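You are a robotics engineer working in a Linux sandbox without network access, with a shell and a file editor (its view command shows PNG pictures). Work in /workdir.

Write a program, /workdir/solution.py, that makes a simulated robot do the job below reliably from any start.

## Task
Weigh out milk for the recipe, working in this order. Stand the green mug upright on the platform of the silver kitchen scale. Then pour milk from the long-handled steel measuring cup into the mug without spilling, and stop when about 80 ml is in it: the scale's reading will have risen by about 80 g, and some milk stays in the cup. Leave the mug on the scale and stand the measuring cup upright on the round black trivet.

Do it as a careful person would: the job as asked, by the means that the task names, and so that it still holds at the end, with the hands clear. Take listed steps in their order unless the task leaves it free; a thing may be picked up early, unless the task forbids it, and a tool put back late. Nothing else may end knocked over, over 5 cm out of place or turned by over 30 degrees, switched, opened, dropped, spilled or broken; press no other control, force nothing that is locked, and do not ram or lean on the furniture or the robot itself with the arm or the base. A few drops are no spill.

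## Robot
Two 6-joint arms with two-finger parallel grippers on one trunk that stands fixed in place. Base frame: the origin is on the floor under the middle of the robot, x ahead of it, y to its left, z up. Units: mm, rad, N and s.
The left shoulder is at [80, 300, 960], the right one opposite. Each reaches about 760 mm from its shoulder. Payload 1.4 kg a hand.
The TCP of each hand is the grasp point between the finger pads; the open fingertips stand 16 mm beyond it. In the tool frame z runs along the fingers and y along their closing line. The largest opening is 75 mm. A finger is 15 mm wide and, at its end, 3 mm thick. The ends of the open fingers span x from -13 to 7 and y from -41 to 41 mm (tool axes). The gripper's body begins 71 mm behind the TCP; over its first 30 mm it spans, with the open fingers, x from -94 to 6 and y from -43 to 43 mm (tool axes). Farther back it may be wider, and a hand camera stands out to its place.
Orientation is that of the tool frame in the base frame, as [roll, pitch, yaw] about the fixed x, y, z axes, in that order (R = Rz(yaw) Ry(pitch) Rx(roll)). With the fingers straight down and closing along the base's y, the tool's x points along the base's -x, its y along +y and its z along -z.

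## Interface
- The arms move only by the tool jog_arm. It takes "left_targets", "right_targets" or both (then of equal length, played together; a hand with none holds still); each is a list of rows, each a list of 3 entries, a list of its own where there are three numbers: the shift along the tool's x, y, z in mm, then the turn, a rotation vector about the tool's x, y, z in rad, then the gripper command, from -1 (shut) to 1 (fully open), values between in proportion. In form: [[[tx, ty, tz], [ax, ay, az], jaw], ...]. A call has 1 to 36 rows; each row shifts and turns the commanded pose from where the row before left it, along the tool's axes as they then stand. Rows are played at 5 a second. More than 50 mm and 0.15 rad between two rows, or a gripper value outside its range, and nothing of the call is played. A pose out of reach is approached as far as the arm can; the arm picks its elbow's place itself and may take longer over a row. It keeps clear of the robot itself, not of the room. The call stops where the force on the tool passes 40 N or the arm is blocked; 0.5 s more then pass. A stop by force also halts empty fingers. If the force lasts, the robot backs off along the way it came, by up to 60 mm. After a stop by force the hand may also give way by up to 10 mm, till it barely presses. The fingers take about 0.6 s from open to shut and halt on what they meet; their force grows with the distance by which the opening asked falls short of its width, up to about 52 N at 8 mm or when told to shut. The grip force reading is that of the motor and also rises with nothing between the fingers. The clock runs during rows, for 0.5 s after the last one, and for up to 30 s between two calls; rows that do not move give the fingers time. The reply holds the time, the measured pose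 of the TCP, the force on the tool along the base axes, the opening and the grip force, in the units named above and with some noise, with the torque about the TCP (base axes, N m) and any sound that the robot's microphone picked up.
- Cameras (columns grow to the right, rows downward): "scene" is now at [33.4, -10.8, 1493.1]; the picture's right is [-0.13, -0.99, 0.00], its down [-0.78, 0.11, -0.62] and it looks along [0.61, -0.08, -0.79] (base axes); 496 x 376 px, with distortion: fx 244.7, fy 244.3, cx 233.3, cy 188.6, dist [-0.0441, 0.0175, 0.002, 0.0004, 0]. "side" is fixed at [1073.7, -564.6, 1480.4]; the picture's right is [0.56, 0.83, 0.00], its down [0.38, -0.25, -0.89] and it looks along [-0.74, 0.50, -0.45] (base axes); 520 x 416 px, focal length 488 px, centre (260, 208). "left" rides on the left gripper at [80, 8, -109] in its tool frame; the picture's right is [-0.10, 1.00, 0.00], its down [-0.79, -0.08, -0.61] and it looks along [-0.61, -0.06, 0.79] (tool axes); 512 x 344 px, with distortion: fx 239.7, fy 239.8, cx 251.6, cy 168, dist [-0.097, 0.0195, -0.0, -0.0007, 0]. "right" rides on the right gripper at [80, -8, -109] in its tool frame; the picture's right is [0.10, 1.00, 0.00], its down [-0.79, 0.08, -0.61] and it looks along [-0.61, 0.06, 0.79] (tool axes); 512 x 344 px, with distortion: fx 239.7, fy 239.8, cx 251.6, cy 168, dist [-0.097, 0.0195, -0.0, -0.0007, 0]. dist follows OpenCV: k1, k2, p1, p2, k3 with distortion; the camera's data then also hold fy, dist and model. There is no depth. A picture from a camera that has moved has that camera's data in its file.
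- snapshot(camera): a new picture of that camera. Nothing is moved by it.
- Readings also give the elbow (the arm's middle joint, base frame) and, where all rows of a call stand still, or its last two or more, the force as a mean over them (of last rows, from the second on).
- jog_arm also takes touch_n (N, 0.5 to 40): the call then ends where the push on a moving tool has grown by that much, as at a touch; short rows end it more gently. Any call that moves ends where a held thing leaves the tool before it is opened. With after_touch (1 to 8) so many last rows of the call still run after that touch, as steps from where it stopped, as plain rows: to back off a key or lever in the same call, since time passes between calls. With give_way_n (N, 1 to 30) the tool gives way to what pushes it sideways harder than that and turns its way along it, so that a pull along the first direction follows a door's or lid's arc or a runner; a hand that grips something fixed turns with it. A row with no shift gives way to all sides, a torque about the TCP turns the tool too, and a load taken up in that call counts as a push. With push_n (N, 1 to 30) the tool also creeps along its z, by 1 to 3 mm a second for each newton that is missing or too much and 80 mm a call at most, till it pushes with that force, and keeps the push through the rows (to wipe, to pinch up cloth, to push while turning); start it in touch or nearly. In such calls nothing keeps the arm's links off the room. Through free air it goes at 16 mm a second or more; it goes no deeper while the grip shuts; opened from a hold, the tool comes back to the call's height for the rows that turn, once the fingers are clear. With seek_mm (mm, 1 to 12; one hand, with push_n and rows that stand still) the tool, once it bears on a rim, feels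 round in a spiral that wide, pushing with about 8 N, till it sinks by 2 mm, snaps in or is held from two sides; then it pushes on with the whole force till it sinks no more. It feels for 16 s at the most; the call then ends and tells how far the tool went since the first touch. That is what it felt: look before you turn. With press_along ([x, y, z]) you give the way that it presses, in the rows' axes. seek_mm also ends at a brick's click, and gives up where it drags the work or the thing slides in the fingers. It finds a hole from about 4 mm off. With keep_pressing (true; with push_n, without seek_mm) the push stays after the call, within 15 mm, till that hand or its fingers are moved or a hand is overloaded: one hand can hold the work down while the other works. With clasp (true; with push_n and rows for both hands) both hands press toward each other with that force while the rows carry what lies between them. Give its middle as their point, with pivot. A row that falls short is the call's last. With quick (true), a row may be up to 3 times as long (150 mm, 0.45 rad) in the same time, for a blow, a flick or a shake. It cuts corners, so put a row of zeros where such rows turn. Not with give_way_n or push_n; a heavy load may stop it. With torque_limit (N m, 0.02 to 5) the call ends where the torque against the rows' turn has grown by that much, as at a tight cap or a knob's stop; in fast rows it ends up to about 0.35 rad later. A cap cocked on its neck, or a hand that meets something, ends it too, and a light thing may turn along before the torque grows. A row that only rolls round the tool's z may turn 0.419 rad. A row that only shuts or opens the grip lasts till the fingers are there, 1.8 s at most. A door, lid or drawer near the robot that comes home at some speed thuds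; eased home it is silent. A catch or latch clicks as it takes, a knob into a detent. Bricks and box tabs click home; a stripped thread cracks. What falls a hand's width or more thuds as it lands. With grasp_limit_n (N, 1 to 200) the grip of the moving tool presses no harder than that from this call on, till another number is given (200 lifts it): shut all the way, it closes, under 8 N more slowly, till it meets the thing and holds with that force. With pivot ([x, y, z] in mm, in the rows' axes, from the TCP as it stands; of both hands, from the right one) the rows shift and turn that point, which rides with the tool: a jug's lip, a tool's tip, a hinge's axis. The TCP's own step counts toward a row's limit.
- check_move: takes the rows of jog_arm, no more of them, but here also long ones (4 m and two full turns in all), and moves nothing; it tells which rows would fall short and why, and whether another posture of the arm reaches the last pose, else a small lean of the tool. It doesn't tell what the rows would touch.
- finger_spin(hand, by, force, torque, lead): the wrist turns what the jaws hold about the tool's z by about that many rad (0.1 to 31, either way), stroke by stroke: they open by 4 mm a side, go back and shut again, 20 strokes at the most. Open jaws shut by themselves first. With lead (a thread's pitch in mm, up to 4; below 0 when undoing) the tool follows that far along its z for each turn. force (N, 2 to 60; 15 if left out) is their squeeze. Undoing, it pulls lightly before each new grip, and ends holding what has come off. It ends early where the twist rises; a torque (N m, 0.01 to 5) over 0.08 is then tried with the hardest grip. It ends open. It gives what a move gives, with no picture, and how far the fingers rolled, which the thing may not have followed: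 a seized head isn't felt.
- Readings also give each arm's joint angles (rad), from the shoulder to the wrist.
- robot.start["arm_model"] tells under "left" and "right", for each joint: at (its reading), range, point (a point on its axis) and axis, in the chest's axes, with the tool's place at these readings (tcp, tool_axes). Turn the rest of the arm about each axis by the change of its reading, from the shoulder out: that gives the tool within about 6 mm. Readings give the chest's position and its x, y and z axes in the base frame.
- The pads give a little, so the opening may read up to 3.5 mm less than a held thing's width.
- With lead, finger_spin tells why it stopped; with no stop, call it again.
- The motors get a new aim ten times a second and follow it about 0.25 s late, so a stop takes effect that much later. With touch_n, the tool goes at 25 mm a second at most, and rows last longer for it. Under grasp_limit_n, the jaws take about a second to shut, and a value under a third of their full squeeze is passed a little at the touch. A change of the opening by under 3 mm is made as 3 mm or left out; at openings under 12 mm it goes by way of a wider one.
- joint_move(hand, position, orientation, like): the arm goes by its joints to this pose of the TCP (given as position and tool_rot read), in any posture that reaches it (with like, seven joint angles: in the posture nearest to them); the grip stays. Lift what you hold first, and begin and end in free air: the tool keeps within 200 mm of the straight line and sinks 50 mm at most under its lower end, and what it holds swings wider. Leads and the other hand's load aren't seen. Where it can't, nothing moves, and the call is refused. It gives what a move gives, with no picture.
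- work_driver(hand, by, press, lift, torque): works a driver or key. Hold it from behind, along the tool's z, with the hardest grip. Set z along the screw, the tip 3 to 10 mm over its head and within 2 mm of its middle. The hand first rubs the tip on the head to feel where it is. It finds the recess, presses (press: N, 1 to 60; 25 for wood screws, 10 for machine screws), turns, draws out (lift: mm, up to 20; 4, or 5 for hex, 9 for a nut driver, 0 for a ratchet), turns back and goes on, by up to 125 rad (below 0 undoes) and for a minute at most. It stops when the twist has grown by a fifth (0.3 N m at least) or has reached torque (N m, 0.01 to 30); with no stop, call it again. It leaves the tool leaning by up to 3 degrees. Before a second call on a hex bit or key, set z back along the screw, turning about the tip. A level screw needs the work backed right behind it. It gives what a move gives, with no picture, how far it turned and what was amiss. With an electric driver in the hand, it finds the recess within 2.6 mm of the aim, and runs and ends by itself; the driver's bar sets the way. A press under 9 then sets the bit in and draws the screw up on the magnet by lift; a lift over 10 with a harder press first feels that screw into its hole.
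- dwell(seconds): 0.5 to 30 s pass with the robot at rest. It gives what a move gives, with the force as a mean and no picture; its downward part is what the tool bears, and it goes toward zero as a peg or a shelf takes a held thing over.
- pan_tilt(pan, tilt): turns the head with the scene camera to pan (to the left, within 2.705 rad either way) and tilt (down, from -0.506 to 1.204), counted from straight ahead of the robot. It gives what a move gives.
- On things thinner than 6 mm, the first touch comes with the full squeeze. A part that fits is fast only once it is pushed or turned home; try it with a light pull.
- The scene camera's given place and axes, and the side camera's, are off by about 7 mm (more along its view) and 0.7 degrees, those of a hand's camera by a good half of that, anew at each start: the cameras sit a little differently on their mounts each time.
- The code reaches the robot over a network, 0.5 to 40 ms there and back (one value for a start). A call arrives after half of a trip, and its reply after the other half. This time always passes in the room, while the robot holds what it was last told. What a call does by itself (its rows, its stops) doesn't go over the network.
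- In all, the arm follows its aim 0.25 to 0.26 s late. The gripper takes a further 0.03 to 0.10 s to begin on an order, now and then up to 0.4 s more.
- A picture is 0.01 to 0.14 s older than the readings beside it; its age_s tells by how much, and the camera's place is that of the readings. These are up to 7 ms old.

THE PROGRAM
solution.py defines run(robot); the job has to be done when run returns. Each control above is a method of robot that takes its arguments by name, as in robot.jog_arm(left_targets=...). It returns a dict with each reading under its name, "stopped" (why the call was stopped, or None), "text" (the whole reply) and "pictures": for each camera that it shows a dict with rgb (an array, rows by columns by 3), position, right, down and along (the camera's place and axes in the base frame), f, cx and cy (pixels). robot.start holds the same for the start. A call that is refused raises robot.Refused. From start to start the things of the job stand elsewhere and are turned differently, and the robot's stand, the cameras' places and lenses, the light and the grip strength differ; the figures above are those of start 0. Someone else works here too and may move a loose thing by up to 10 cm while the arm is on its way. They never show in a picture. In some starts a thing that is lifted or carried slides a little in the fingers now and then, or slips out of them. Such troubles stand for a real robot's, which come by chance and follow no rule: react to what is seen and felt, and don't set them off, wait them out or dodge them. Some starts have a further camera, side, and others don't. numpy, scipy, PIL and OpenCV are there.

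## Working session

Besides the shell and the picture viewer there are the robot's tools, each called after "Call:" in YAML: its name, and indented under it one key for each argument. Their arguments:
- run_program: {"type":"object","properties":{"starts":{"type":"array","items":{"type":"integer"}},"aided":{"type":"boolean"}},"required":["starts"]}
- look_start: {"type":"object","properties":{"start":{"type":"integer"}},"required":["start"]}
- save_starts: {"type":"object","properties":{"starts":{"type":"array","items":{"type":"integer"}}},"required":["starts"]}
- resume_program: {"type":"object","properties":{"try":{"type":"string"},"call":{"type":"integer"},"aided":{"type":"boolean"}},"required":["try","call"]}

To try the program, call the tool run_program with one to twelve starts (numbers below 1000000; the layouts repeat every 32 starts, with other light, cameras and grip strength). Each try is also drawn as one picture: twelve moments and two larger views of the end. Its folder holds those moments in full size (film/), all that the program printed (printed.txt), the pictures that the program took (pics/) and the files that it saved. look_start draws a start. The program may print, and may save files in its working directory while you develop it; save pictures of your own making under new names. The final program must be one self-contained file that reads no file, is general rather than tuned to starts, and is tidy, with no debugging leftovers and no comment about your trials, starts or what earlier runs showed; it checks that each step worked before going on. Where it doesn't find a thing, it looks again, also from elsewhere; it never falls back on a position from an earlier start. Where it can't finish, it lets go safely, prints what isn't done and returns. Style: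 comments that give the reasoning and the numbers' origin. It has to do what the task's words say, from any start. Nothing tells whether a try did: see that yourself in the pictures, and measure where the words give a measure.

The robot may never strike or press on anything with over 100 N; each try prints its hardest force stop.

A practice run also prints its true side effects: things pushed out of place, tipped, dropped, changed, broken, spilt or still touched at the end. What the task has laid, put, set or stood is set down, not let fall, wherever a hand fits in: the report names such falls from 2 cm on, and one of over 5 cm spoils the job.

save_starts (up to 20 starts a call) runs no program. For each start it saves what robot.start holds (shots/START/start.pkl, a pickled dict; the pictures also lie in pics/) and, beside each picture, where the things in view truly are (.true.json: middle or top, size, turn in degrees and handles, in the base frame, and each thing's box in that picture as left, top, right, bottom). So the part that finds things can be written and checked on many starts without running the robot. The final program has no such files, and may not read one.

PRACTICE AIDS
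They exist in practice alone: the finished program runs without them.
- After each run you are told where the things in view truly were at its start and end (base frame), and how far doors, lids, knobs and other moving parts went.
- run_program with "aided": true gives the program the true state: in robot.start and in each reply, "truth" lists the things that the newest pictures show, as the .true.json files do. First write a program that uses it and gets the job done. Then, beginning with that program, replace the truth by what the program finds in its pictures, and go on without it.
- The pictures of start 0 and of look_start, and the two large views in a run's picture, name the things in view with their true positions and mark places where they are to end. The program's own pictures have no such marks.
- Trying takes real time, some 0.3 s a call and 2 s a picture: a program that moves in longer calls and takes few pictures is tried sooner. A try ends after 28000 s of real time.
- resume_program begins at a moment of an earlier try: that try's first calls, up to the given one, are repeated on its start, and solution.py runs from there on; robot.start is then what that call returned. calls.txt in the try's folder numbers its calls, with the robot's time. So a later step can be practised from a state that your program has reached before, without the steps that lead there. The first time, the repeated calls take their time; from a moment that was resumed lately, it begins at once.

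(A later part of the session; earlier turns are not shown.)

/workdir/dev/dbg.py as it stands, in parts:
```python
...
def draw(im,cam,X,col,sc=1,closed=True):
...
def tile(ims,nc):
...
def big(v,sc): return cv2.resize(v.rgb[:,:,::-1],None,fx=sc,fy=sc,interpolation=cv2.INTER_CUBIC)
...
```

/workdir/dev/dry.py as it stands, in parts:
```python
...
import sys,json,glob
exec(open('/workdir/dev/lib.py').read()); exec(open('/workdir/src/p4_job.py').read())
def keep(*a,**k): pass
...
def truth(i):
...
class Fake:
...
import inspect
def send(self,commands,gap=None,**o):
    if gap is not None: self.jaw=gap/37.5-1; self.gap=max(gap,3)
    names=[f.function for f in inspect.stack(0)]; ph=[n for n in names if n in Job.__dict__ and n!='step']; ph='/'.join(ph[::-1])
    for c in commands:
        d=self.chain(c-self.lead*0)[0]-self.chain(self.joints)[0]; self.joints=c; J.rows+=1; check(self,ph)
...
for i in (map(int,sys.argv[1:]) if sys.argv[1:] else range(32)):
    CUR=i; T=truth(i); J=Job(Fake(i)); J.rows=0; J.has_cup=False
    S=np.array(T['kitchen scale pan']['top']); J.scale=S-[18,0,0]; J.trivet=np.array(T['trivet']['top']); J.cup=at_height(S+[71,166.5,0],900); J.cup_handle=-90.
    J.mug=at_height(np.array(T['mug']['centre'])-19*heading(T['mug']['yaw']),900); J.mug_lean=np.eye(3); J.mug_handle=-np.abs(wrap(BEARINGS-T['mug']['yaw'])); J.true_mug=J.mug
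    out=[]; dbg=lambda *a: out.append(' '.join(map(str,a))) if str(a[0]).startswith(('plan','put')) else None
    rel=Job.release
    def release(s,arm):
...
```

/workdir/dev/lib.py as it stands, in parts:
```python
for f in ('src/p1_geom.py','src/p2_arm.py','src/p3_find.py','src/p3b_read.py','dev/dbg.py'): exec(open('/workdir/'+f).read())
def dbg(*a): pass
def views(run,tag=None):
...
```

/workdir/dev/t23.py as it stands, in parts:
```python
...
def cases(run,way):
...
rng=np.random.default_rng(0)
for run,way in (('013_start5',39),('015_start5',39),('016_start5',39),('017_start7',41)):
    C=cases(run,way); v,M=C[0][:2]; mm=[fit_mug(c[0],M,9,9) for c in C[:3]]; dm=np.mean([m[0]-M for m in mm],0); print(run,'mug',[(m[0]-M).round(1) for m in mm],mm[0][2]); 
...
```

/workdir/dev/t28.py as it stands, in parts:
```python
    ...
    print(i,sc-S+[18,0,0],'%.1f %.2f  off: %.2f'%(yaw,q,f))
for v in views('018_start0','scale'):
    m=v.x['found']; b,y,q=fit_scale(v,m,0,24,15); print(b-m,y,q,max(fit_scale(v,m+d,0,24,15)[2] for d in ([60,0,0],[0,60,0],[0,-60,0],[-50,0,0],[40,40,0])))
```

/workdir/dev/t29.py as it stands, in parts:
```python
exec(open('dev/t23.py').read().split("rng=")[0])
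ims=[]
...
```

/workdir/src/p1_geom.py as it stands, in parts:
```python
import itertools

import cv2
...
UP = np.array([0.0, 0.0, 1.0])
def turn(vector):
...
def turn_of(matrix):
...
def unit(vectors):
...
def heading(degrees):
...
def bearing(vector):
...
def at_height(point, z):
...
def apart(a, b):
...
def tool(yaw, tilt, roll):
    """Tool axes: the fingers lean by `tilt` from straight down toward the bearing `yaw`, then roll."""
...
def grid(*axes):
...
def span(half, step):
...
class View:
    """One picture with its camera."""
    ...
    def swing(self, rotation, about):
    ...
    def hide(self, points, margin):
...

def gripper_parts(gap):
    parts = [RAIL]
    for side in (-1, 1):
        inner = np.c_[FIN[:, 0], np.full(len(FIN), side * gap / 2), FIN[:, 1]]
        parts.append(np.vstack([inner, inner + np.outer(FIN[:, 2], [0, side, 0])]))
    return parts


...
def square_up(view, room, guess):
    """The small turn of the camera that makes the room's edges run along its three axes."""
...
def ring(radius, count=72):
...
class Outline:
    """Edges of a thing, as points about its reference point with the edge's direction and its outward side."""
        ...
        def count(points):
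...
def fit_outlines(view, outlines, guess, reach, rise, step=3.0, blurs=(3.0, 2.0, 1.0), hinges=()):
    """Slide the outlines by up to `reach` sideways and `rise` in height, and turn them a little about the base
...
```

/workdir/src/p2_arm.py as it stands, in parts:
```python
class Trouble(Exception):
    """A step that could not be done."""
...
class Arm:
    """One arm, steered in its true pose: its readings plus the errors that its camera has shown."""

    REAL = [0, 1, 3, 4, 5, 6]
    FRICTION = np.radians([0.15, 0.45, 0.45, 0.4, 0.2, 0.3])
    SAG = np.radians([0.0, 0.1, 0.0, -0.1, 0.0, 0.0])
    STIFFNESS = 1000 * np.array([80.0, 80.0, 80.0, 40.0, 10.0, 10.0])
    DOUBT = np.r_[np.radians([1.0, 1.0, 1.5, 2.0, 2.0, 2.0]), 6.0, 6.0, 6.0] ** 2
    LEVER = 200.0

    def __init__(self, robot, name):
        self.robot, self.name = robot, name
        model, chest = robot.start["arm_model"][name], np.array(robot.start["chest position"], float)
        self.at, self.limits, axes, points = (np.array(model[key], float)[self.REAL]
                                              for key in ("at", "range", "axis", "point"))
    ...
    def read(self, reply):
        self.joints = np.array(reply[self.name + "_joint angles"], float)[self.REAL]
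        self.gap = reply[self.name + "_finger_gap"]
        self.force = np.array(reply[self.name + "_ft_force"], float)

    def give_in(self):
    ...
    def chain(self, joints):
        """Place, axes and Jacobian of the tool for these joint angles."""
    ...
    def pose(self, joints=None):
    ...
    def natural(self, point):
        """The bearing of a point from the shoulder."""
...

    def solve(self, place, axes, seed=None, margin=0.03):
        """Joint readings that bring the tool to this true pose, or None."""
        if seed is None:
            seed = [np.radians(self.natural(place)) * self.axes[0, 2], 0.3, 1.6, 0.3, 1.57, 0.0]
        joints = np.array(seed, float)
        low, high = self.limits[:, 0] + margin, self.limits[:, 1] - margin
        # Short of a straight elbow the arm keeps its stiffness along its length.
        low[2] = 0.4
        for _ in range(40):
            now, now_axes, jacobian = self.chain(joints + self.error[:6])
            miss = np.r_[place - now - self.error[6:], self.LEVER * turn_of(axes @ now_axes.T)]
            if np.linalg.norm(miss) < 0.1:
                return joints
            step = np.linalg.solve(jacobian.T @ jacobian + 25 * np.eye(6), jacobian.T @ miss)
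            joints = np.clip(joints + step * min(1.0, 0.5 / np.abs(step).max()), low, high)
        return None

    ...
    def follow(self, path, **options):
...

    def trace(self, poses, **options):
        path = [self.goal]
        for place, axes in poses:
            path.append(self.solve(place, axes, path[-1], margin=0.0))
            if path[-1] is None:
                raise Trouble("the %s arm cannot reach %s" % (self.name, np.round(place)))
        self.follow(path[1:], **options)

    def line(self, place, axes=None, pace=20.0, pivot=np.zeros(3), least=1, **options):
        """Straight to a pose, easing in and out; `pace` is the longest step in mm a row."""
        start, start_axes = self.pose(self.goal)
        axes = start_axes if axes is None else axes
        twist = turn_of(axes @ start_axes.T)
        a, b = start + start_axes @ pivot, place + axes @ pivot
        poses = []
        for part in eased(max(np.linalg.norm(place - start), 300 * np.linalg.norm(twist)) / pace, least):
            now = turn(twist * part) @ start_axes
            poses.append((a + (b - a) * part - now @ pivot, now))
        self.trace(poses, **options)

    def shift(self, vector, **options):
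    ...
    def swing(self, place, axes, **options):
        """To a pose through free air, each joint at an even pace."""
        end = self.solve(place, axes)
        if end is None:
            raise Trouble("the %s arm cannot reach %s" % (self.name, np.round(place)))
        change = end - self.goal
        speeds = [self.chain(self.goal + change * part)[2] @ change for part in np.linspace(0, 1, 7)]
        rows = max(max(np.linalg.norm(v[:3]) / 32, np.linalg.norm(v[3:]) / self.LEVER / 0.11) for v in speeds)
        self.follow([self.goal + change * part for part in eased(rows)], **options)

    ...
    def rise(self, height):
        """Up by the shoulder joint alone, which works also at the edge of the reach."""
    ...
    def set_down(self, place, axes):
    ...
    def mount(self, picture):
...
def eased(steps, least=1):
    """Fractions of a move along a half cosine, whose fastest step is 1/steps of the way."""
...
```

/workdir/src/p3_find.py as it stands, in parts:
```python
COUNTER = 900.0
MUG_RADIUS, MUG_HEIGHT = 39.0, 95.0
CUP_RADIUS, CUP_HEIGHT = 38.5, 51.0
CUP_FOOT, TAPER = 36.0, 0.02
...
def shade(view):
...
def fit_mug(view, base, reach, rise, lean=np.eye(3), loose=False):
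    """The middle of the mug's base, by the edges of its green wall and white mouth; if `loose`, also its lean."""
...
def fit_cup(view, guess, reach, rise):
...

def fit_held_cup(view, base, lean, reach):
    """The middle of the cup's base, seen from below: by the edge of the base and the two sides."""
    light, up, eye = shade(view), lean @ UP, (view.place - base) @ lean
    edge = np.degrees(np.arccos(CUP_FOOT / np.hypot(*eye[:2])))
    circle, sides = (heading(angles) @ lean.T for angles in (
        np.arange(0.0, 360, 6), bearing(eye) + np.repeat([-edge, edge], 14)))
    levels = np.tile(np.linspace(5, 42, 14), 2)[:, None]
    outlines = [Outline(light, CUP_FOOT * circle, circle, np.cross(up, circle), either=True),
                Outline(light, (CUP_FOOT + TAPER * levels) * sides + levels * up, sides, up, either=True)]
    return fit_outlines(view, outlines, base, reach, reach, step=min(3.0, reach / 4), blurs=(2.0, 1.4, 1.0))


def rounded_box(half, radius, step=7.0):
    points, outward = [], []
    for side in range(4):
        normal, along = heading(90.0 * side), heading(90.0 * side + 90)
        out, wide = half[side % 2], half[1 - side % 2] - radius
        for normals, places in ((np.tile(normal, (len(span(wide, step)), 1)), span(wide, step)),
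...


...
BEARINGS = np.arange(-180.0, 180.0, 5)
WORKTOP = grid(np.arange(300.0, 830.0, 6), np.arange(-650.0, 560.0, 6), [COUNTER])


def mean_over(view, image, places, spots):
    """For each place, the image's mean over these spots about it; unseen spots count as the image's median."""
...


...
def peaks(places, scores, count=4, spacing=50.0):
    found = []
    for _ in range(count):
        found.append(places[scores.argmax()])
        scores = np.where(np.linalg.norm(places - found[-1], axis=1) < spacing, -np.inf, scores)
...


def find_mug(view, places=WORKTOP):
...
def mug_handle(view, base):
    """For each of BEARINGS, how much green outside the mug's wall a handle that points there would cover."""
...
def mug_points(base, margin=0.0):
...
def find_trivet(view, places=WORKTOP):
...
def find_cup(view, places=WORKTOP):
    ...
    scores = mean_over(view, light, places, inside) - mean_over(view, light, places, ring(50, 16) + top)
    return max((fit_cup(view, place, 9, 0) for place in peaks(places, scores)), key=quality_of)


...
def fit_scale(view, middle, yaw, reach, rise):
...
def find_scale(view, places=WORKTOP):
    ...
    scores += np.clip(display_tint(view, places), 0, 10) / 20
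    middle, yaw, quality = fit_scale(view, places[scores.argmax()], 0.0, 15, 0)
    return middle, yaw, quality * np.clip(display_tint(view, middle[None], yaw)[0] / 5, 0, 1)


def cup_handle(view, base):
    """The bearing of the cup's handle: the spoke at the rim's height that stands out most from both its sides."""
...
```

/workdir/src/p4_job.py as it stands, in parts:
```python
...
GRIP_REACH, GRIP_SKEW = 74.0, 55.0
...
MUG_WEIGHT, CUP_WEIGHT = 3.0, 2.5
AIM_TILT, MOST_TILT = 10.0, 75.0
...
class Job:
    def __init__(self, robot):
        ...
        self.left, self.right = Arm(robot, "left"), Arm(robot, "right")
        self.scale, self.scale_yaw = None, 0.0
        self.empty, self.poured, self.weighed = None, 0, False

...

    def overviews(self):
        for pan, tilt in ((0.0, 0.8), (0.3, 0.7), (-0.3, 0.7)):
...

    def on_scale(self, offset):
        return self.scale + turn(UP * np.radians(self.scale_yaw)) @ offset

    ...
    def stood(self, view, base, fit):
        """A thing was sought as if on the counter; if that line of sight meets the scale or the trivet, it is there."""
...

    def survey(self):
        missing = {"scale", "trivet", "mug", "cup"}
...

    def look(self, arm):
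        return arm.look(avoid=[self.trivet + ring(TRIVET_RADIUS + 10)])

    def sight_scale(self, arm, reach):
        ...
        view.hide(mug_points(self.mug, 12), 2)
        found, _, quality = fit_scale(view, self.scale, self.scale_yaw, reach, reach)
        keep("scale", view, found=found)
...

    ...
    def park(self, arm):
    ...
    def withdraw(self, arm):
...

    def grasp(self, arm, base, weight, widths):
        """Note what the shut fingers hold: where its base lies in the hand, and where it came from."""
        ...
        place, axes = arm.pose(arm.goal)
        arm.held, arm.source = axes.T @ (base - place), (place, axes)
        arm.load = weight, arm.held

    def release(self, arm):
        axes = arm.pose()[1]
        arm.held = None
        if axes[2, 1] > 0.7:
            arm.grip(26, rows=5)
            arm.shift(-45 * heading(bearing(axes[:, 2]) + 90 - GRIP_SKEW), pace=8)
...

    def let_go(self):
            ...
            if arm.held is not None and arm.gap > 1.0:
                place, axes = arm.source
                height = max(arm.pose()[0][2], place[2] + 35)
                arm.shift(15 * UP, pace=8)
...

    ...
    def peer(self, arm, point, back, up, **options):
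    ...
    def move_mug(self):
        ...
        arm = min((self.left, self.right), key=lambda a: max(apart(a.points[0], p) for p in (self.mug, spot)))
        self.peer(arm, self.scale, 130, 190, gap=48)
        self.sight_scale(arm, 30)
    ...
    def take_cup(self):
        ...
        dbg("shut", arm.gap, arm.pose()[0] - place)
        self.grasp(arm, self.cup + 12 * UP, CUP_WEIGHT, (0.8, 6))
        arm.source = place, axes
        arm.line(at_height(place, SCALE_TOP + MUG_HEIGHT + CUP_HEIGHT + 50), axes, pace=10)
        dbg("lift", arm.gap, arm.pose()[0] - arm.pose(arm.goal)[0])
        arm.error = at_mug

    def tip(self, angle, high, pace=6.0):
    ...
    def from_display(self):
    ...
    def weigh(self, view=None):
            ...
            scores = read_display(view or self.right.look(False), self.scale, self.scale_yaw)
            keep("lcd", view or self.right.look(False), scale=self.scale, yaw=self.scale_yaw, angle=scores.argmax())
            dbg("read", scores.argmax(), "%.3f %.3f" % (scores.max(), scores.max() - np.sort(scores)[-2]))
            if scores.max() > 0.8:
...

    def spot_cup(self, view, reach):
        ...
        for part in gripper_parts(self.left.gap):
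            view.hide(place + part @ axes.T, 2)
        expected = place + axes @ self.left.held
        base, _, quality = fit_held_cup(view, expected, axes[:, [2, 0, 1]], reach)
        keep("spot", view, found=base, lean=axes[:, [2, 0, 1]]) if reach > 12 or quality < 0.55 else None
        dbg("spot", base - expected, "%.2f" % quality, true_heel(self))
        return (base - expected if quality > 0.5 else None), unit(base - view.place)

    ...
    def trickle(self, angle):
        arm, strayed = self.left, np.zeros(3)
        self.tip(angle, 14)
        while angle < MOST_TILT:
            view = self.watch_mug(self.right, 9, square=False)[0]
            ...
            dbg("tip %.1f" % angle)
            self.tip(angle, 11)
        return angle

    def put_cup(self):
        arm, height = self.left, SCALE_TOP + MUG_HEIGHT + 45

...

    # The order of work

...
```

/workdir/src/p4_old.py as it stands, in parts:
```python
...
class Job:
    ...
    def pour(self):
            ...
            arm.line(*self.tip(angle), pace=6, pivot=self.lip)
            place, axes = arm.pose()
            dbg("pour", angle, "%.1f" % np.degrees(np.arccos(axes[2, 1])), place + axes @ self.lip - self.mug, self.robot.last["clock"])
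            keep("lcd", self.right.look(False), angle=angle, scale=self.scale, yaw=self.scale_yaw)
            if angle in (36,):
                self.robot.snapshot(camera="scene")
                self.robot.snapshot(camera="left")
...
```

View /workdir/pics/a.png

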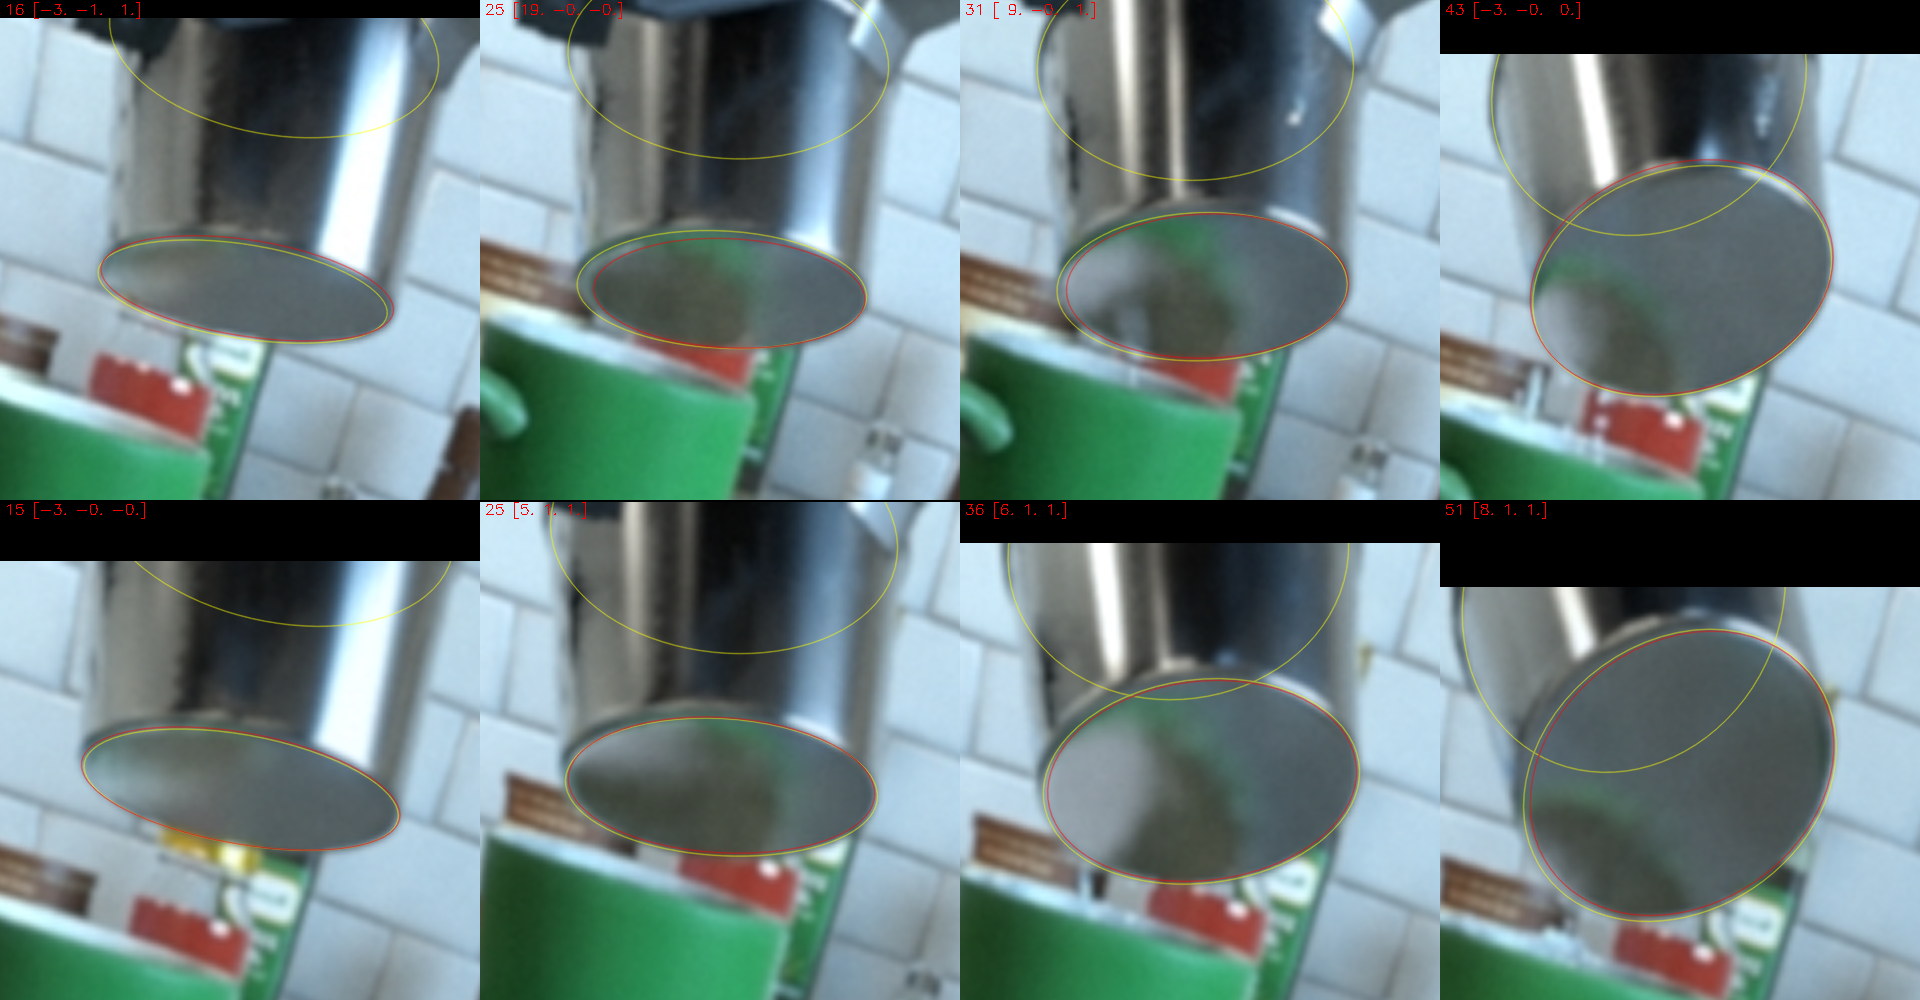

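```bash
cd /workdir && cat > dev/t30.py <<'E'
exec(open('dev/t23.py').read().split("rng=")[0])
def variant(view, base, lean, reach, side_r, foot_r, near, either):
    light, up, eye = shade(view), lean @ UP, (view.place - base) @ lean
    edge = np.degrees(np.arccos(CUP_FOOT / np.hypot(*eye[:2])))
    circle, sides = (heading(bearing(eye) + angles) @ lean.T for angles in (
        np.arange(0.0, 360, 6) if near else np.linspace(edge+5,355-edge,32), np.repeat([-edge, edge], 14)))
    levels = np.tile(np.linspace(5, 42, 14), 2)[:, None]
    outlines = [Outline(-light, foot_r * circle, circle - (0 if near else 1)*up, np.cross(up, circle), either=either or near),
                Outline(-light, (side_r + TAPER * levels) * sides + levels * up, sides, up, either=either)]
    return fit_outlines(view, outlines, base, reach, reach, step=min(3.0, reach / 4), blurs=(2.0, 1.4, 1.0))
D=[]
for run,way in (('013_start5',39),('015_start5',39),('016_start5',39),('017_start7',41),('018_start0',39)):
    C=cases(run,way)
    for v,M,B,R,t in C[::2]:
        b,l,q=fit_mug(v,M,20,20); ray=unit(M+50*UP-v.place); d=b-M
        if run.startswith('018'): v.place+=d-(d@ray)*ray*0; v.place-=2*d
        else: v.place-=d-(d@ray)*ray
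        D.append((v,B,R,t))
for par in ((36,36,True,True),(37.3,36,True,True),(37.3,36,False,True),(37.3,36,False,False),(37.3,36.5,False,False),(37.8,36.5,False,False),(37.3,36,True,False)):
    rng=np.random.default_rng(0); E=[]
    for v,B,R,t in D:
        b,_,q=variant(v,B+rng.uniform(-12,12,3),R,18,*par); ray=unit(B-v.place); side=unit(np.cross(UP,ray)); E.append([(b-B)@ray,(b-B)@side,(b-B)@np.cross(ray,side),q])
    E=np.array(E); print(par,'mean',E.mean(0),'sd',E.std(0),'max',np.abs(E-E.mean(0)).max(0),'minq %.2f'%E[:,3].min())
E
python3 dev/t30.py
```

```text
(36, 36, True, True) mean [ 6.21  0.82 -0.89  0.61] sd [7.75 3.05 2.49 0.07] max [21.69 19.27 14.26  0.22] minq 0.39
(37.3, 36, True, True) mean [10.54  0.59 -1.2   0.59] sd [7.59 3.3  2.74 0.06] max [28.01 21.41 16.33  0.19] minq 0.42
(37.3, 36, False, True) mean [13.4   0.11 -0.96  0.68] sd [8.51 2.39 1.76 0.08] max [36.98 11.75  6.1   0.23] minq 0.45
(37.3, 36, False, False) mean [16.57 -0.85 -1.85  0.72] sd [8.9  1.06 2.03 0.09] max [19.98  3.58  6.86  0.3 ] minq 0.42
(37.3, 36.5, False, False) mean [17.56 -0.77 -1.72  0.72] sd [8.17 0.93 2.21 0.09] max [19.76  2.28  6.99  0.3 ] minq 0.42
(37.8, 36.5, False, False) mean [18.06 -0.55 -1.86  0.72] sd [12.84  1.75  2.05  0.09] max [49.77  7.41  7.12  0.3 ] minq 0.42
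(37.3, 36, True, False) mean [ 9.99  0.75 -1.13  0.61] sd [9.09 3.48 2.84 0.06] max [40.74 22.74 17.12  0.18] minq 0.45
```

```bash
cd /workdir && cat > dev/t31.py <<'E'
exec(open('dev/lib.py').read())
ims=[]
for p in ('018_start0','018_start3','018_start5'):
    fs=sorted(glob.glob(f'runs/{p}/pics/*right.png')); n=[int(f.split('/')[-1][:3]) for f in fs]; print(p,n)
for v in views('018_start0','spot')[:3]:
    im=big(v,1.5); draw(im,v,v.x['found']+ring(36)@v.x['lean'].T,(0,0,255),1.5); ims.append(np.rot90(im))
cv2.imwrite('pics/a.png',tile(ims,3))
E
python3 dev/t31.py
```

```text
018_start0 [0, 8, 10, 13, 15, 21, 24, 40, 42, 43, 44, 72, 82, 84, 90, 93, 94, 96, 98, 100, 103, 105, 107, 109, 111, 114, 116, 118, 120, 122, 125, 127, 129, 131, 135, 136, 152, 157]
018_start3 [0, 13, 15, 18, 20, 26, 29, 44, 46, 47, 48, 79, 88, 90, 96, 98, 99, 102, 104, 106, 108, 111, 113, 115, 117, 119, 122, 124, 126, 128, 130, 132, 135, 138, 139, 154, 159, 176, 178, 192, 194, 207, 209, 221, 223, 235, 237, 249, 251]
018_start5 [0, 8, 10, 13, 15, 21, 24, 42, 44, 45, 46, 73, 85, 87, 93, 96, 97, 99, 103, 104, 114, 117, 123, 125, 126, 129, 132, 133, 143, 145, 151, 153, 154, 156, 158, 162, 163, 173, 175, 181, 183, 184, 186, 188, 190, 193, 195, 197, 199, 201, 203, 205, 207, 209, 212, 214, 216, 218, 221, 222, 237, 242, 258, 260, 273, 275, 287, 289, 302, 304, 317, 319, 331, 333]
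```

View /workdir/pics/a.png

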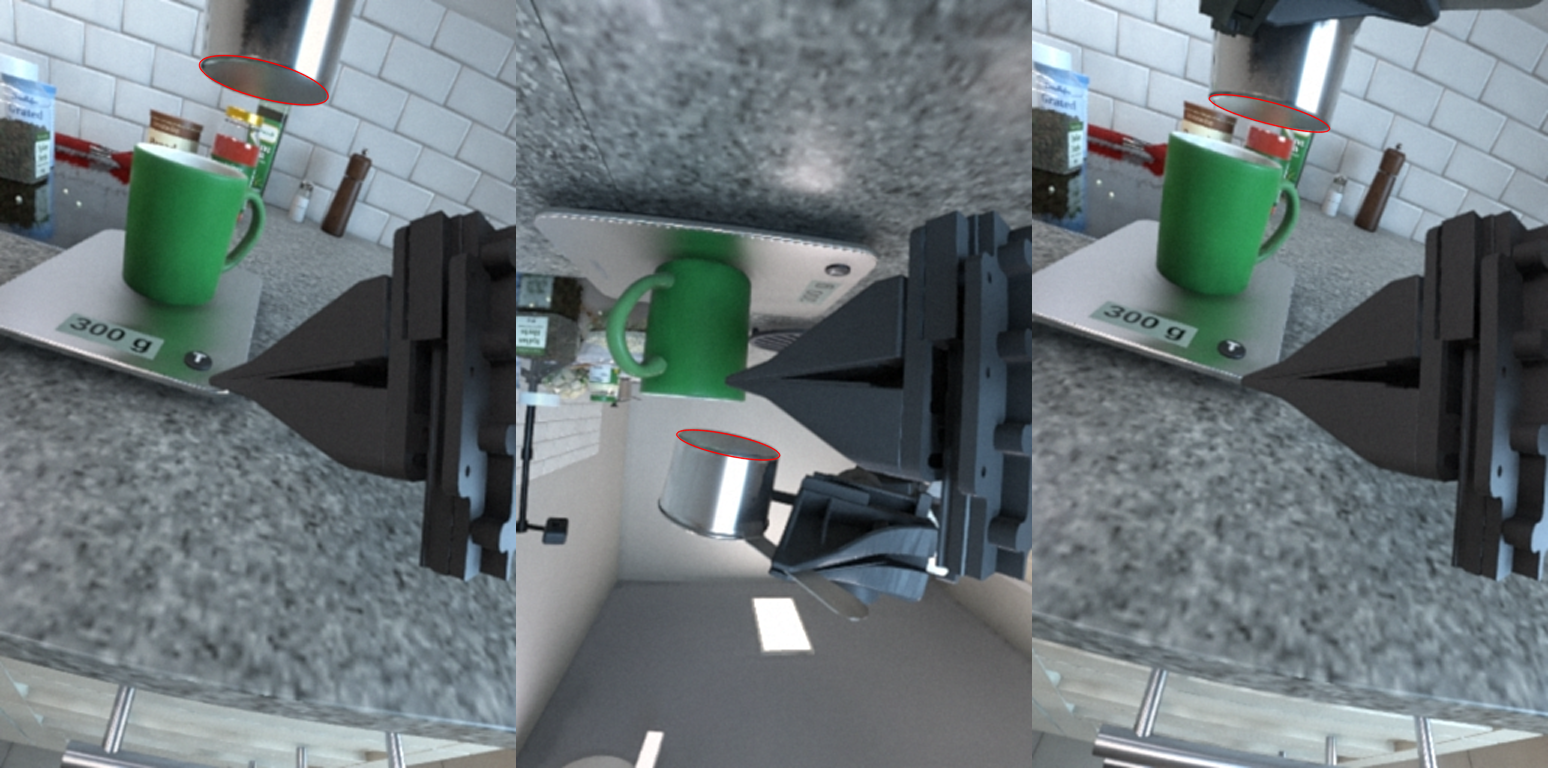

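```bash
cd /workdir && python3 - <<'E'
import cv2,numpy as np
ims=[cv2.imread(f'runs/{p}.png')[::-1,::-1] for p in ('018_start0/pics/024_right','018_start3/pics/029_right','018_start5/pics/024_right')]
import glob
print(sorted(glob.glob('runs/018_start30/pics/*left.png'))[:9])
ims.append(cv2.imread(sorted(glob.glob('runs/018_start30/pics/*left.png'))[6])[::-1,::-1])
cv2.imwrite('pics/a.png',cv2.resize(np.vstack([np.hstack(ims[:2]),np.hstack(ims[2:])]),None,fx=1.4,fy=1.4))
E
```

```text
['runs/018_start30/pics/000_left.png', 'runs/018_start30/pics/010_left.png', 'runs/018_start30/pics/012_left.png', 'runs/018_start30/pics/015_left.png', 'runs/018_start30/pics/017_left.png', 'runs/018_start30/pics/027_left.png', 'runs/018_start30/pics/030_left.png', 'runs/018_start30/pics/052_left.png', 'runs/018_start30/pics/067_left.png']
```

View /workdir/pics/a.png

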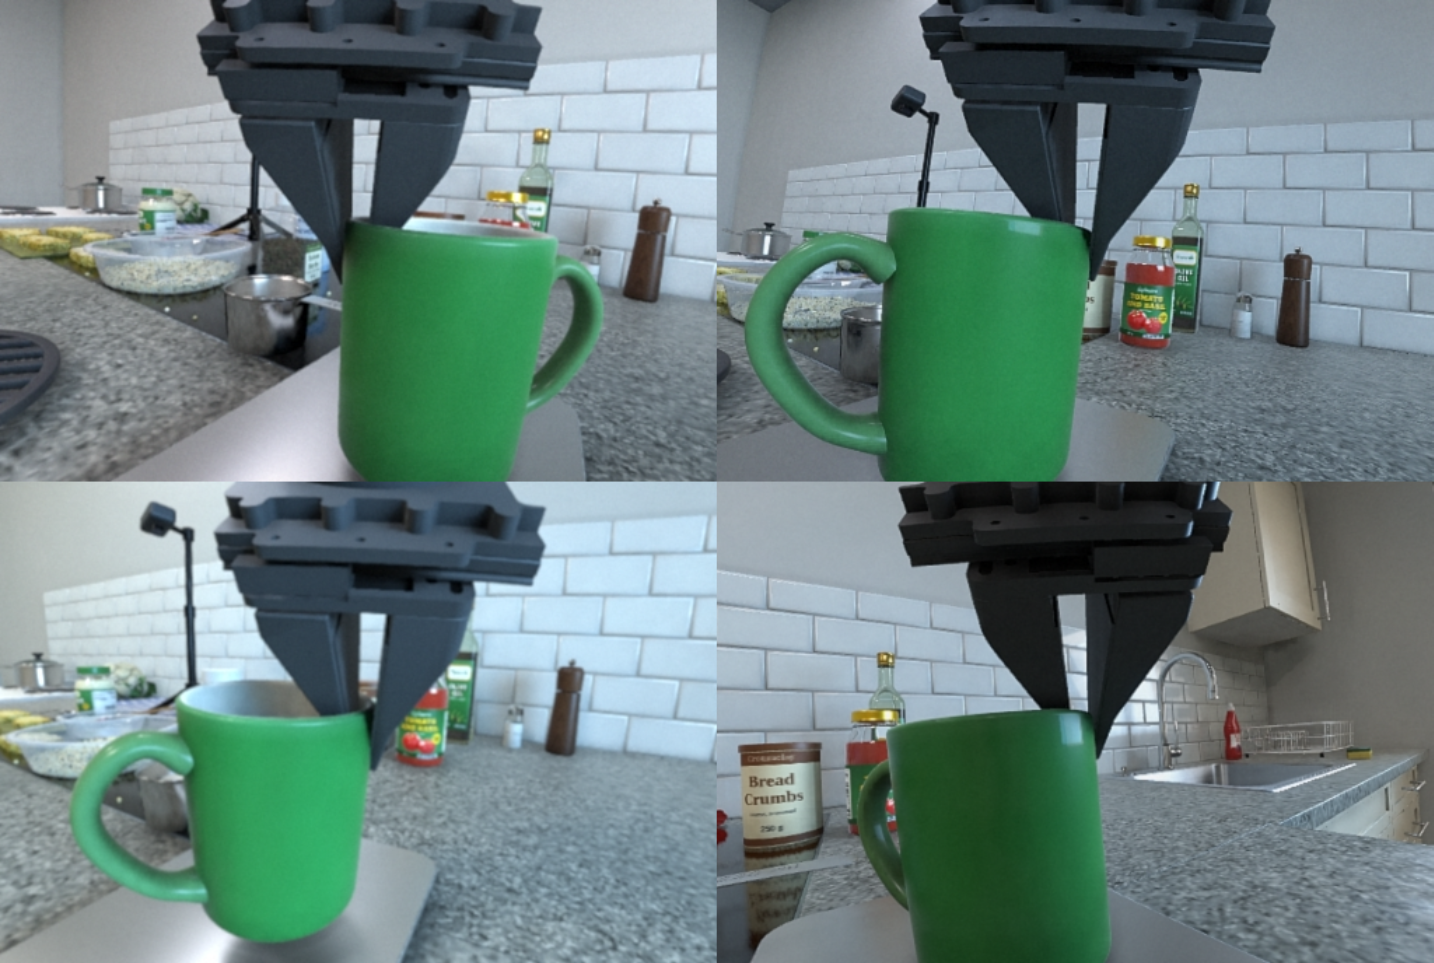

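```bash
cd /workdir && python3 - <<'E'
def sub(s,old,new):
    assert s.count(old)==1,(s.count(old),old); return s.replace(old,new)
def between(s,a,b): return s[s.index(a):s.index(b)]
p='src/p2_arm.py'; s=open(p).read()
s=sub(s,"[80.0, 80.0, 80.0, 40.0, 10.0, 10.0]","[80.0, 70.0, 60.0, 12.0, 10.0, 10.0]")
s=sub(s,"        self.force = np.array(reply[self.name + \"_ft_force\"], float)\n","")
s=sub(s,between(s,"    def solve(","    def send("),'''    def miss(self, joints, place, axes):
        now, now_axes, jacobian = self.chain(joints + self.error[:6])
        return np.r_[place - now - self.error[6:], self.LEVER * turn_of(axes @ now_axes.T)], jacobian

    def bounds(self, margin):
        low, high = self.limits[:, 0] + margin, self.limits[:, 1] - margin
        # Short of a straight elbow the arm keeps its stiffness along its length.
        low[2] = 0.4
        return low, high

    def seed(self, place):
        return np.array([np.radians(self.natural(place)) * self.axes[0, 2], 0.3, 1.6, 0.3, 1.57, 0.0])

    def solve(self, place, axes, seed=None, margin=0.03):
        """Joint readings that bring the tool to this true pose, or None."""
        joints = self.seed(place) if seed is None else seed
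        for _ in range(40):
            miss, jacobian = self.miss(joints, place, axes)
            if np.linalg.norm(miss) < 0.1:
                return joints
            step = np.linalg.solve(jacobian.T @ jacobian + 25 * np.eye(6), jacobian.T @ miss)
            joints = np.clip(joints + step * min(1.0, 0.5 / np.abs(step).max()), *self.bounds(margin))
        return None

    def reach(self, place, axes, seed):
        """Like solve, but at a joint's limit the tool may be turned by up to 7 degrees from what was asked."""
        joints = self.solve(place, axes, seed, margin=0.015)
        if joints is None:
            weights = np.repeat([1.0, 0.05], 3)
            fit = least_squares(lambda q: weights * self.miss(q, place, axes)[0], np.clip(seed, *self.bounds(0.02)),
                                bounds=self.bounds(0.015))
            dbg("slack", self.name, fit.fun)
            if np.linalg.norm(fit.fun) > 0.05 * self.LEVER * np.radians(7):
                raise Trouble("the %s arm cannot reach %s" % (self.name, np.round(place)))
            joints = fit.x
        return joints

''')
s=sub(s,between(s,"    def trace(","    def line("),"")
s=sub(s,'''        poses = []
        for part in eased(max(np.linalg.norm(place - start), 300 * np.linalg.norm(twist)) / pace, least):
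            now = turn(twist * part) @ start_axes
            poses.append((a + (b - a) * part - now @ pivot, now))
        self.trace(poses, **options)
''','''        path = [self.goal]
        for part in eased(max(np.linalg.norm(place - start), 300 * np.linalg.norm(twist)) / pace, least):
            now = turn(twist * part) @ start_axes
            path.append(self.reach(a + (b - a) * part - now @ pivot, now, path[-1]))
        self.follow(path[1:], **options)
''')
s=sub(s,'''        end = self.solve(place, axes)
        if end is None:
            raise Trouble("the %s arm cannot reach %s" % (self.name, np.round(place)))
        change = end - self.goal
''','''        change = self.reach(place, axes, self.seed(place)) - self.goal
''')
open(p,'w').write(s)

p='src/p3_find.py'; s=open(p).read()
s=sub(s,between(s,"def fit_held_cup(","def rounded_box"),'''def fit_held_cup(view, base, lean, reach):
    """The middle of the cup's base, seen from below: by its dark outline, two sides and the base's far half."""
    dark, up, eye = -shade(view), lean @ UP, (view.place - base) @ lean
    edge = np.degrees(np.arccos(CUP_FOOT / np.hypot(*eye[:2])))
    circle, sides = (heading(bearing(eye) + angles) @ lean.T for angles in (
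        np.linspace(edge + 5, 355 - edge, 32), np.repeat([-edge, edge], 14)))
    levels = np.tile(np.linspace(5, 42, 14), 2)[:, None]
    outlines = [Outline(dark, (CUP_FOOT - 0.7) * circle, circle - up, np.cross(up, circle)),
                Outline(dark, (CUP_FOOT + TAPER * levels) * sides + levels * up, sides, up)]
    return fit_outlines(view, outlines, base, reach, reach, step=min(3.0, reach / 4), blurs=(2.0, 1.4, 1.0))


''')
s=sub(s,"    return max((fit_cup(view, place, 9, 0) for place in peaks(places, scores)), key=quality_of)\n",'''    fits = []
    for place in peaks(places, scores, 6):
        base, _, rim = fit_cup(view, place, 9, 0)
        handle, ridge = cup_handle(view, base)
        fits.append((base, handle, rim * ridge))
    return max(fits, key=quality_of)
''')
s=sub(s,"    middle, yaw, quality = fit_scale(view, places[scores.argmax()], 0.0, 15, 0)\n","    middle, yaw, quality = fit_scale(view, places[scores.argmax()], 0.0, 15, 0)\n")
s=sub(s,"np.arange(300.0, 830.0, 6)","np.arange(300.0, 790.0, 6)")
s=sub(s,"def mean_over(",'''def near(point, reach):
    return at_height(point, COUNTER) + grid(span(reach, 6), span(reach, 6), [0.0])


def mean_over(''')
s=sub(s,"        places = np.where" if False else "    for _ in range(count):\n        found.append","    while len(found) < count and np.isfinite(scores.max()):\n        found.append")
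open(p,'w').write(s)

p='src/p4_job.py'; s=open(p).read()
s=sub(s,"        self.scale, self.scale_yaw = None, 0.0\n","        self.scale, self.scale_yaw, self.cup = None, 0.0, None\n")
s=sub(s,between(s,"    def overviews(","    def on_scale"),'''    def overview(self):
        view = View(self.robot.snapshot(camera="scene")["pictures"]["scene"])
        fit = square_up(view, np.eye(3), np.zeros(3))
        if fit is not None and np.linalg.norm(fit[0]) < 0.04:
            view.swing(turn(fit[0]), view.place)
        keep("scene", view)
        return view

    def overviews(self):
        for pan, tilt in ((0.0, 0.8), (0.3, 0.7), (-0.3, 0.7)):
            self.robot.pan_tilt(pan=pan, tilt=tilt)
            yield self.overview()
        for arm in (self.right, self.left):
            yield arm.look()

''')
s=sub(s,between(s,"    def survey(","    def look(self, arm)"),'''    def seek_scale(self, view):
        fits = [find_scale(view)]
        if self.scale is not None:
            fits.append(fit_scale(view, self.scale, self.scale_yaw, 12, 0))
        middle, yaw, quality = max(fits, key=quality_of)
        dbg("  scale", middle, "%.1f" % yaw, ["%.2f" % f[2] for f in fits])
        if quality > 0.48:
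            self.scale, self.scale_yaw = middle, yaw
        return quality > 0.48

    def seek_trivet(self, view):
        middle, quality = find_trivet(view)
        dbg("  trivet", middle, "%.2f" % quality)
        if quality > 0.55:
            self.trivet = middle
        return quality > 0.55

    def seek_cup(self, view):
        searches = [] if self.cup is None else [(near(self.cup, 36), 0.3), (near(self.cup, 130), 0.45)]
        for places, least in searches + [(WORKTOP, 0.65)]:
            base, _, quality = find_cup(view, places)
            dbg("  cup", base, _, "%.2f" % quality)
            if quality > least:
                self.cup = self.stood(view, base, fit_cup)
                self.cup_handle = cup_handle(view, self.cup)[0]
                return True
        return False

    def survey(self):
        missing = {"scale": self.seek_scale, "trivet": self.seek_trivet, "measuring cup": self.seek_cup, "mug": None}
        for view in self.overviews():
            mug, _, quality = find_mug(view)
            rest = copy.deepcopy(view)
            if quality > 0.45:
                rest.hide(mug_points(mug), 2)
            for name, seek in list(missing.items()):
                if name in ("measuring cup", "mug") and missing.keys() & {"scale", "trivet"}:
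                    continue
                if name == "mug" and quality > 0.45:
                    self.mug, self.mug_lean = self.stood(view, mug, fit_mug), np.eye(3)
                    self.mug_handle = mug_handle(view, self.mug)
                    dbg("  mug", self.mug, "%.2f" % quality)
                    del missing[name]
                elif seek and seek(rest):
                    del missing[name]
            if not missing:
                return
        raise Trouble("cannot see the " + ", the ".join(missing))

''')
s=sub(s,"fit_scale(view, self.scale, self.scale_yaw, reach, reach)","fit_scale(view, self.scale, self.scale_yaw, reach, min(reach, 18))")
s=sub(s,"self.peer(arm, self.scale, 130, 190, gap=48)","self.peer(arm, self.scale, 175, 170, gap=48)")
s=sub(s,"""        arm.held, arm.source = axes.T @ (base - place), (place, axes)
""","""        arm.held, arm.source = axes.T @ (base - place), arm.goal if source is None else source
""")
s=sub(s,"def grasp(self, arm, base, weight, widths):","def grasp(self, arm, base, weight, widths, source=None):")
s=sub(s,"place, axes = arm.source\n","place, axes = arm.pose(arm.source)\n")
s=sub(s,"""        self.grasp(arm, self.cup + 12 * UP, CUP_WEIGHT, (0.8, 6))
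        arm.source = place, axes
""","""        self.grasp(arm, self.cup + 12 * UP, CUP_WEIGHT, (0.8, 6), arm.reach(place, axes, arm.goal))
""")
s=sub(s,"""        arm.error = at_mug
""","""        self.at_cup, arm.error = arm.error, at_mug
""")
s=sub(s,"""            view.hide(place + part @ axes.T, 2)
        expected""","""            view.hide(place + part @ axes.T, 2)
        view.hide(mug_points(self.mug), 1)
        expected""")
s=sub(s,"""        keep("spot", view, found=base, lean=axes[:, [2, 0, 1]]) if reach > 12 or quality < 0.55 else None
""","""        keep("spot", view, found=base, lean=axes[:, [2, 0, 1]], reach=reach, expected=expected, mug=self.mug, truth=truth(self.robot), way=self.way)
""")
s=sub(s,"return (base - expected if quality > 0.5 else None)","return (base - expected if quality > 0.4 else None)")
s=sub(s,"        self.tip(angle, 14)\n","        self.tip(angle, 21)\n")
s=sub(s,"            self.tip(angle, 11)\n","            self.tip(angle, np.interp(angle, [AIM_TILT, 25], [21, 14]))\n")
s=sub(s,'''            keep("lcd", view or self.right.look(False), scale=self.scale, yaw=self.scale_yaw, angle=scores.argmax())
''','''            keep("lcd", self.right.mount(self.right.picture), scale=self.scale, yaw=self.scale_yaw, angle=scores.argmax())
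''')
s=sub(s,between(s,"    def put_cup(","    # The order of work"),'''    def over_trivet(self, yaw, up):
        axes = tool(yaw, 90, 90)
        return self.trivet + up * UP - 15 * heading(yaw - GRIP_SKEW) - axes @ self.left.held, axes

    def plan_cup(self):
        arm = self.left
        for yaw in arm.natural(self.trivet) + np.arange(-10, 90, 5):
            place, axes = self.over_trivet(yaw, -15)
            away = place - 50 * heading(yaw + 90 - GRIP_SKEW)
            if all(arm.solve(point, axes, margin=0.06) is not None for point in (place, away, place + 160 * UP)):
                return yaw
        raise Trouble("the trivet is out of reach")

    def trivet_stays(self):
        view = self.right.look(False)
        place, axes = self.left.pose()
        for part in gripper_parts(self.left.gap) + [HAND]:
            view.hide(place + part @ axes.T, 6)
        view.hide(place + axes @ self.left.held + np.vstack([ring(45), ring(45) + CUP_HEIGHT * UP]), 4)
        middle, quality = find_trivet(view, near(self.trivet, 130))
        keep("trivet", view, found=middle, trivet=self.trivet)
        dbg("trivet", middle - self.trivet, "%.2f" % quality)
        if quality < 0.3:
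            raise Trouble("the trivet is not where it was")
        if apart(middle, self.trivet) < 25:
            return True
        self.trivet = middle
        return False

    def put_cup(self):
        arm = self.left
        arm.rise(10)
        arm.error = self.at_cup
        yaw = self.plan_cup()
        arm.line(*self.over_trivet(yaw, MUG_HEIGHT + 45), pace=15, pivot=arm.held)
        self.from_display()
        self.peer(self.right, self.trivet, 250, 150)
        self.look(self.right)
        for _ in range(4):
            arm.line(*self.over_trivet(yaw, 70), pace=12, pivot=arm.held)
            if self.trivet_stays():
                arm.line(*self.over_trivet(yaw, 30), pace=12)
                if self.trivet_stays():
                    break
                arm.rise(40)
            yaw = self.plan_cup()
        else:
            raise Trouble("the trivet does not stay in place")
        self.park(self.right)
        place, axes = arm.pose()
        base, _, quality = fit_cup(self.overview(), place + axes @ arm.held, 33, 0)
        dbg("cup in hand", base - place - axes @ arm.held, "%.2f" % quality, "yaw %.0f" % yaw)
        if quality > 0.5:
            arm.error[6:] += base - place - axes @ arm.held
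        arm.line(*self.over_trivet(yaw, 15), pace=8)
        arm.set_down(*self.over_trivet(yaw, 0))
        self.release(arm)
        self.withdraw(arm)

''')
s=sub(s,"""        axes = arm.pose()[1]
        arm.held = None
        if axes[2, 1] > 0.7:
""","""        place, axes = arm.pose()
        held, arm.held = arm.held, None
        if axes[2, 1] > 0.7:
            self.cup = place + axes @ held
""")
open(p,'w').write(s)
p='src/p1_geom.py'; s=open(p).read()
s=sub(s,"import itertools\n","import copy\nimport itertools\n")
s=sub(s,"def gripper_parts","HAND = grid([-45.0, 45.0], [-45.0, 45.0], [-250.0, -62.0])\n\n\ndef gripper_parts")
open(p,'w').write(s)
E
sed -i "s/^if hasattr(Job,'sight_trivet').*/Job.trivet_stays=lambda s:True; Job.overview=lambda s:None; fit_cup=lambda v,p,*a:(p,0,0)/" dev/dry.py
sed -i "s/^    CUR=i; T=truth(i); J=Job(Fake(i));/    CUR=i; T=truth(i); J=Job(Fake(i)); rng=np.random.default_rng(); J.left.error,J.right.error=rng.normal(size=(2,9))*np.sqrt(Arm.DOUBT)*1.3;/" dev/dry.py
sed -i "s/startswith(('plan','put'))/startswith(('plan','cup in'))/" dev/dry.py
python3 dev/dry.py > /tmp/d1.txt & python3 dev/dry.py > /tmp/d2.txt & python3 dev/dry.py > /tmp/d3.txt; wait; grep -h TROUBLE /tmp/d?.txt | cut -c1-250; grep "^(" /tmp/d1.txt; nproc
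```

```text
0 [588 -50] [430 196] 0 TROUBLE the left arm cannot reach [ 277.  296. 1028.] ['shift', 'line', 'reach']
('move_mug', 'r floor') (14, 2)
('move_mug', 'r mug') (-39, 7)
('move_mug/release/release', 'r floor') (12, 2)
('move_mug/release/release', 'r mug') (-42, 0)
('move_mug/withdraw', 'r mug') (-35, 2)
('move_mug/withdraw/park', 'r mug') (14, 2)
('to_display', 'r floor') (1, 2)
('take_cup', 'l floor') (-35, 24)
('take_cup', 'l mug') (-6, 24)
('take_cup', 'l cup') (-29, 9)
('pour/tip', 'cup-mug') (9, 31)
('pour/tip', 'l arm-arm') (5, 28)
('pour/tip', 'l mug') (-17, 24)
('pour/aim/from_display', 'r arm-arm') (15, 28)
('pour/aim/from_display', 'r floor') (3, 2)
('pour/aim', 'r floor') (17, 13)
('pour/aim/to_display', 'r arm-arm') (11, 28)
('pour/aim/to_display', 'r floor') (1, 2)
('pour/trickle/tip', 'cup-mug') (6, 31)
('pour/trickle/tip', 'l arm-arm') (10, 28)
('pour/trickle/tip', 'l mug') (-17, 24)
('put_cup', 'l arm-arm') (-13, 13)
('put_cup', 'l floor') (-26, 24)
('put_cup/from_display', 'r floor') (3, 2)
('put_cup/peer', 'r arm-arm') (-14, 13)
('put_cup/release/release', 'l floor') (-26, 24)
('put_cup/release/release', 'l cup') (-12, 12)
('put_cup/withdraw', 'l floor') (-5, 24)
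('put_cup/withdraw', 'l cup') (16, 0)
('unfold', 'l floor') (-32, 10)
('unfold', 'r floor') (-29, 3)
('unfold', 'r mug') (20, 14)
('move_mug', 'l mug') (-16, 30)
('move_mug/release/release', 'l mug') (-19, 30)
('move_mug/withdraw', 'l mug') (24, 30)
2
```

```bash
cd /workdir && sed -i "s/np.sqrt(Arm.DOUBT)\*1.3;/np.sqrt(Arm.DOUBT)*float(__import__('os').environ.get('ERR',0));/" dev/dry.py && (python3 dev/dry.py $(seq 0 15) > /tmp/d1.txt & python3 dev/dry.py $(seq 16 31) > /tmp/d2.txt; wait); grep -h "arm-arm\|TROUBLE" /tmp/d[12].txt; sed -n '/def balls/,/CAMA=/p' dev/t9.py
```

```text
('put_cup', 'l arm-arm') (18, 7)
('put_cup/peer', 'r arm-arm') (16, 7)
('pour/tip', 'l arm-arm') (28, 16)
('put_cup', 'l arm-arm') (14, 29)
('put_cup/peer', 'r arm-arm') (13, 29)
def balls(arm,q,gap):
    p,Ax,_=arm.chain(q); B=[]
    for z in (16,0,-20): B.append((0,0,z,10+gap/2))
    for x,z in ((-20,-20),(-40,-35),(-65,-48),(-85,-55),(0,-50)): B.append((x,0,z,24+gap/2))
    for x in (-90,-60,-30,0):
        for y in (-35,0,35): B.append((x,y,-75,16))
    for z in (-100,-125,-166): B.append((-44,0,z,34))
    for x,z in ((80,-109),(92,-125),(50,-125),(10,-125)): B.append((x,0,z,20))
    B=np.array(B,float); P=np.c_[p+B[:,:3]@Ax.T,B[:,3]]
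    rot=np.eye(3); sh=np.zeros(3); pts=[]
    for a,pt,c in zip(q-arm.at,arm.points,arm.cross):
        pts.append(rot@pt+sh); rot=rot@(np.eye(3)+np.sin(a)*c+(1-np.cos(a))*c@c); sh=pts[-1]-rot@pt
    w=p+Ax@[-44,0,-166]
    ex=[np.r_[w+(pts[3]-w)*t,38] for t in (.5,1)]+[np.r_[pts[3]+(pts[2]-pts[3])*t,35] for t in (.2,.4,.6,.8,1)]
    return np.vstack([P,ex])
CAMA=np.array([[.1,1,0],[-.79,.08,-.61],[-.61,.06,.79]]).T; CAMA=Rotation.from_matrix(CAMA).as_matrix(); CAMP=np.array([80,-8,-109.])
```

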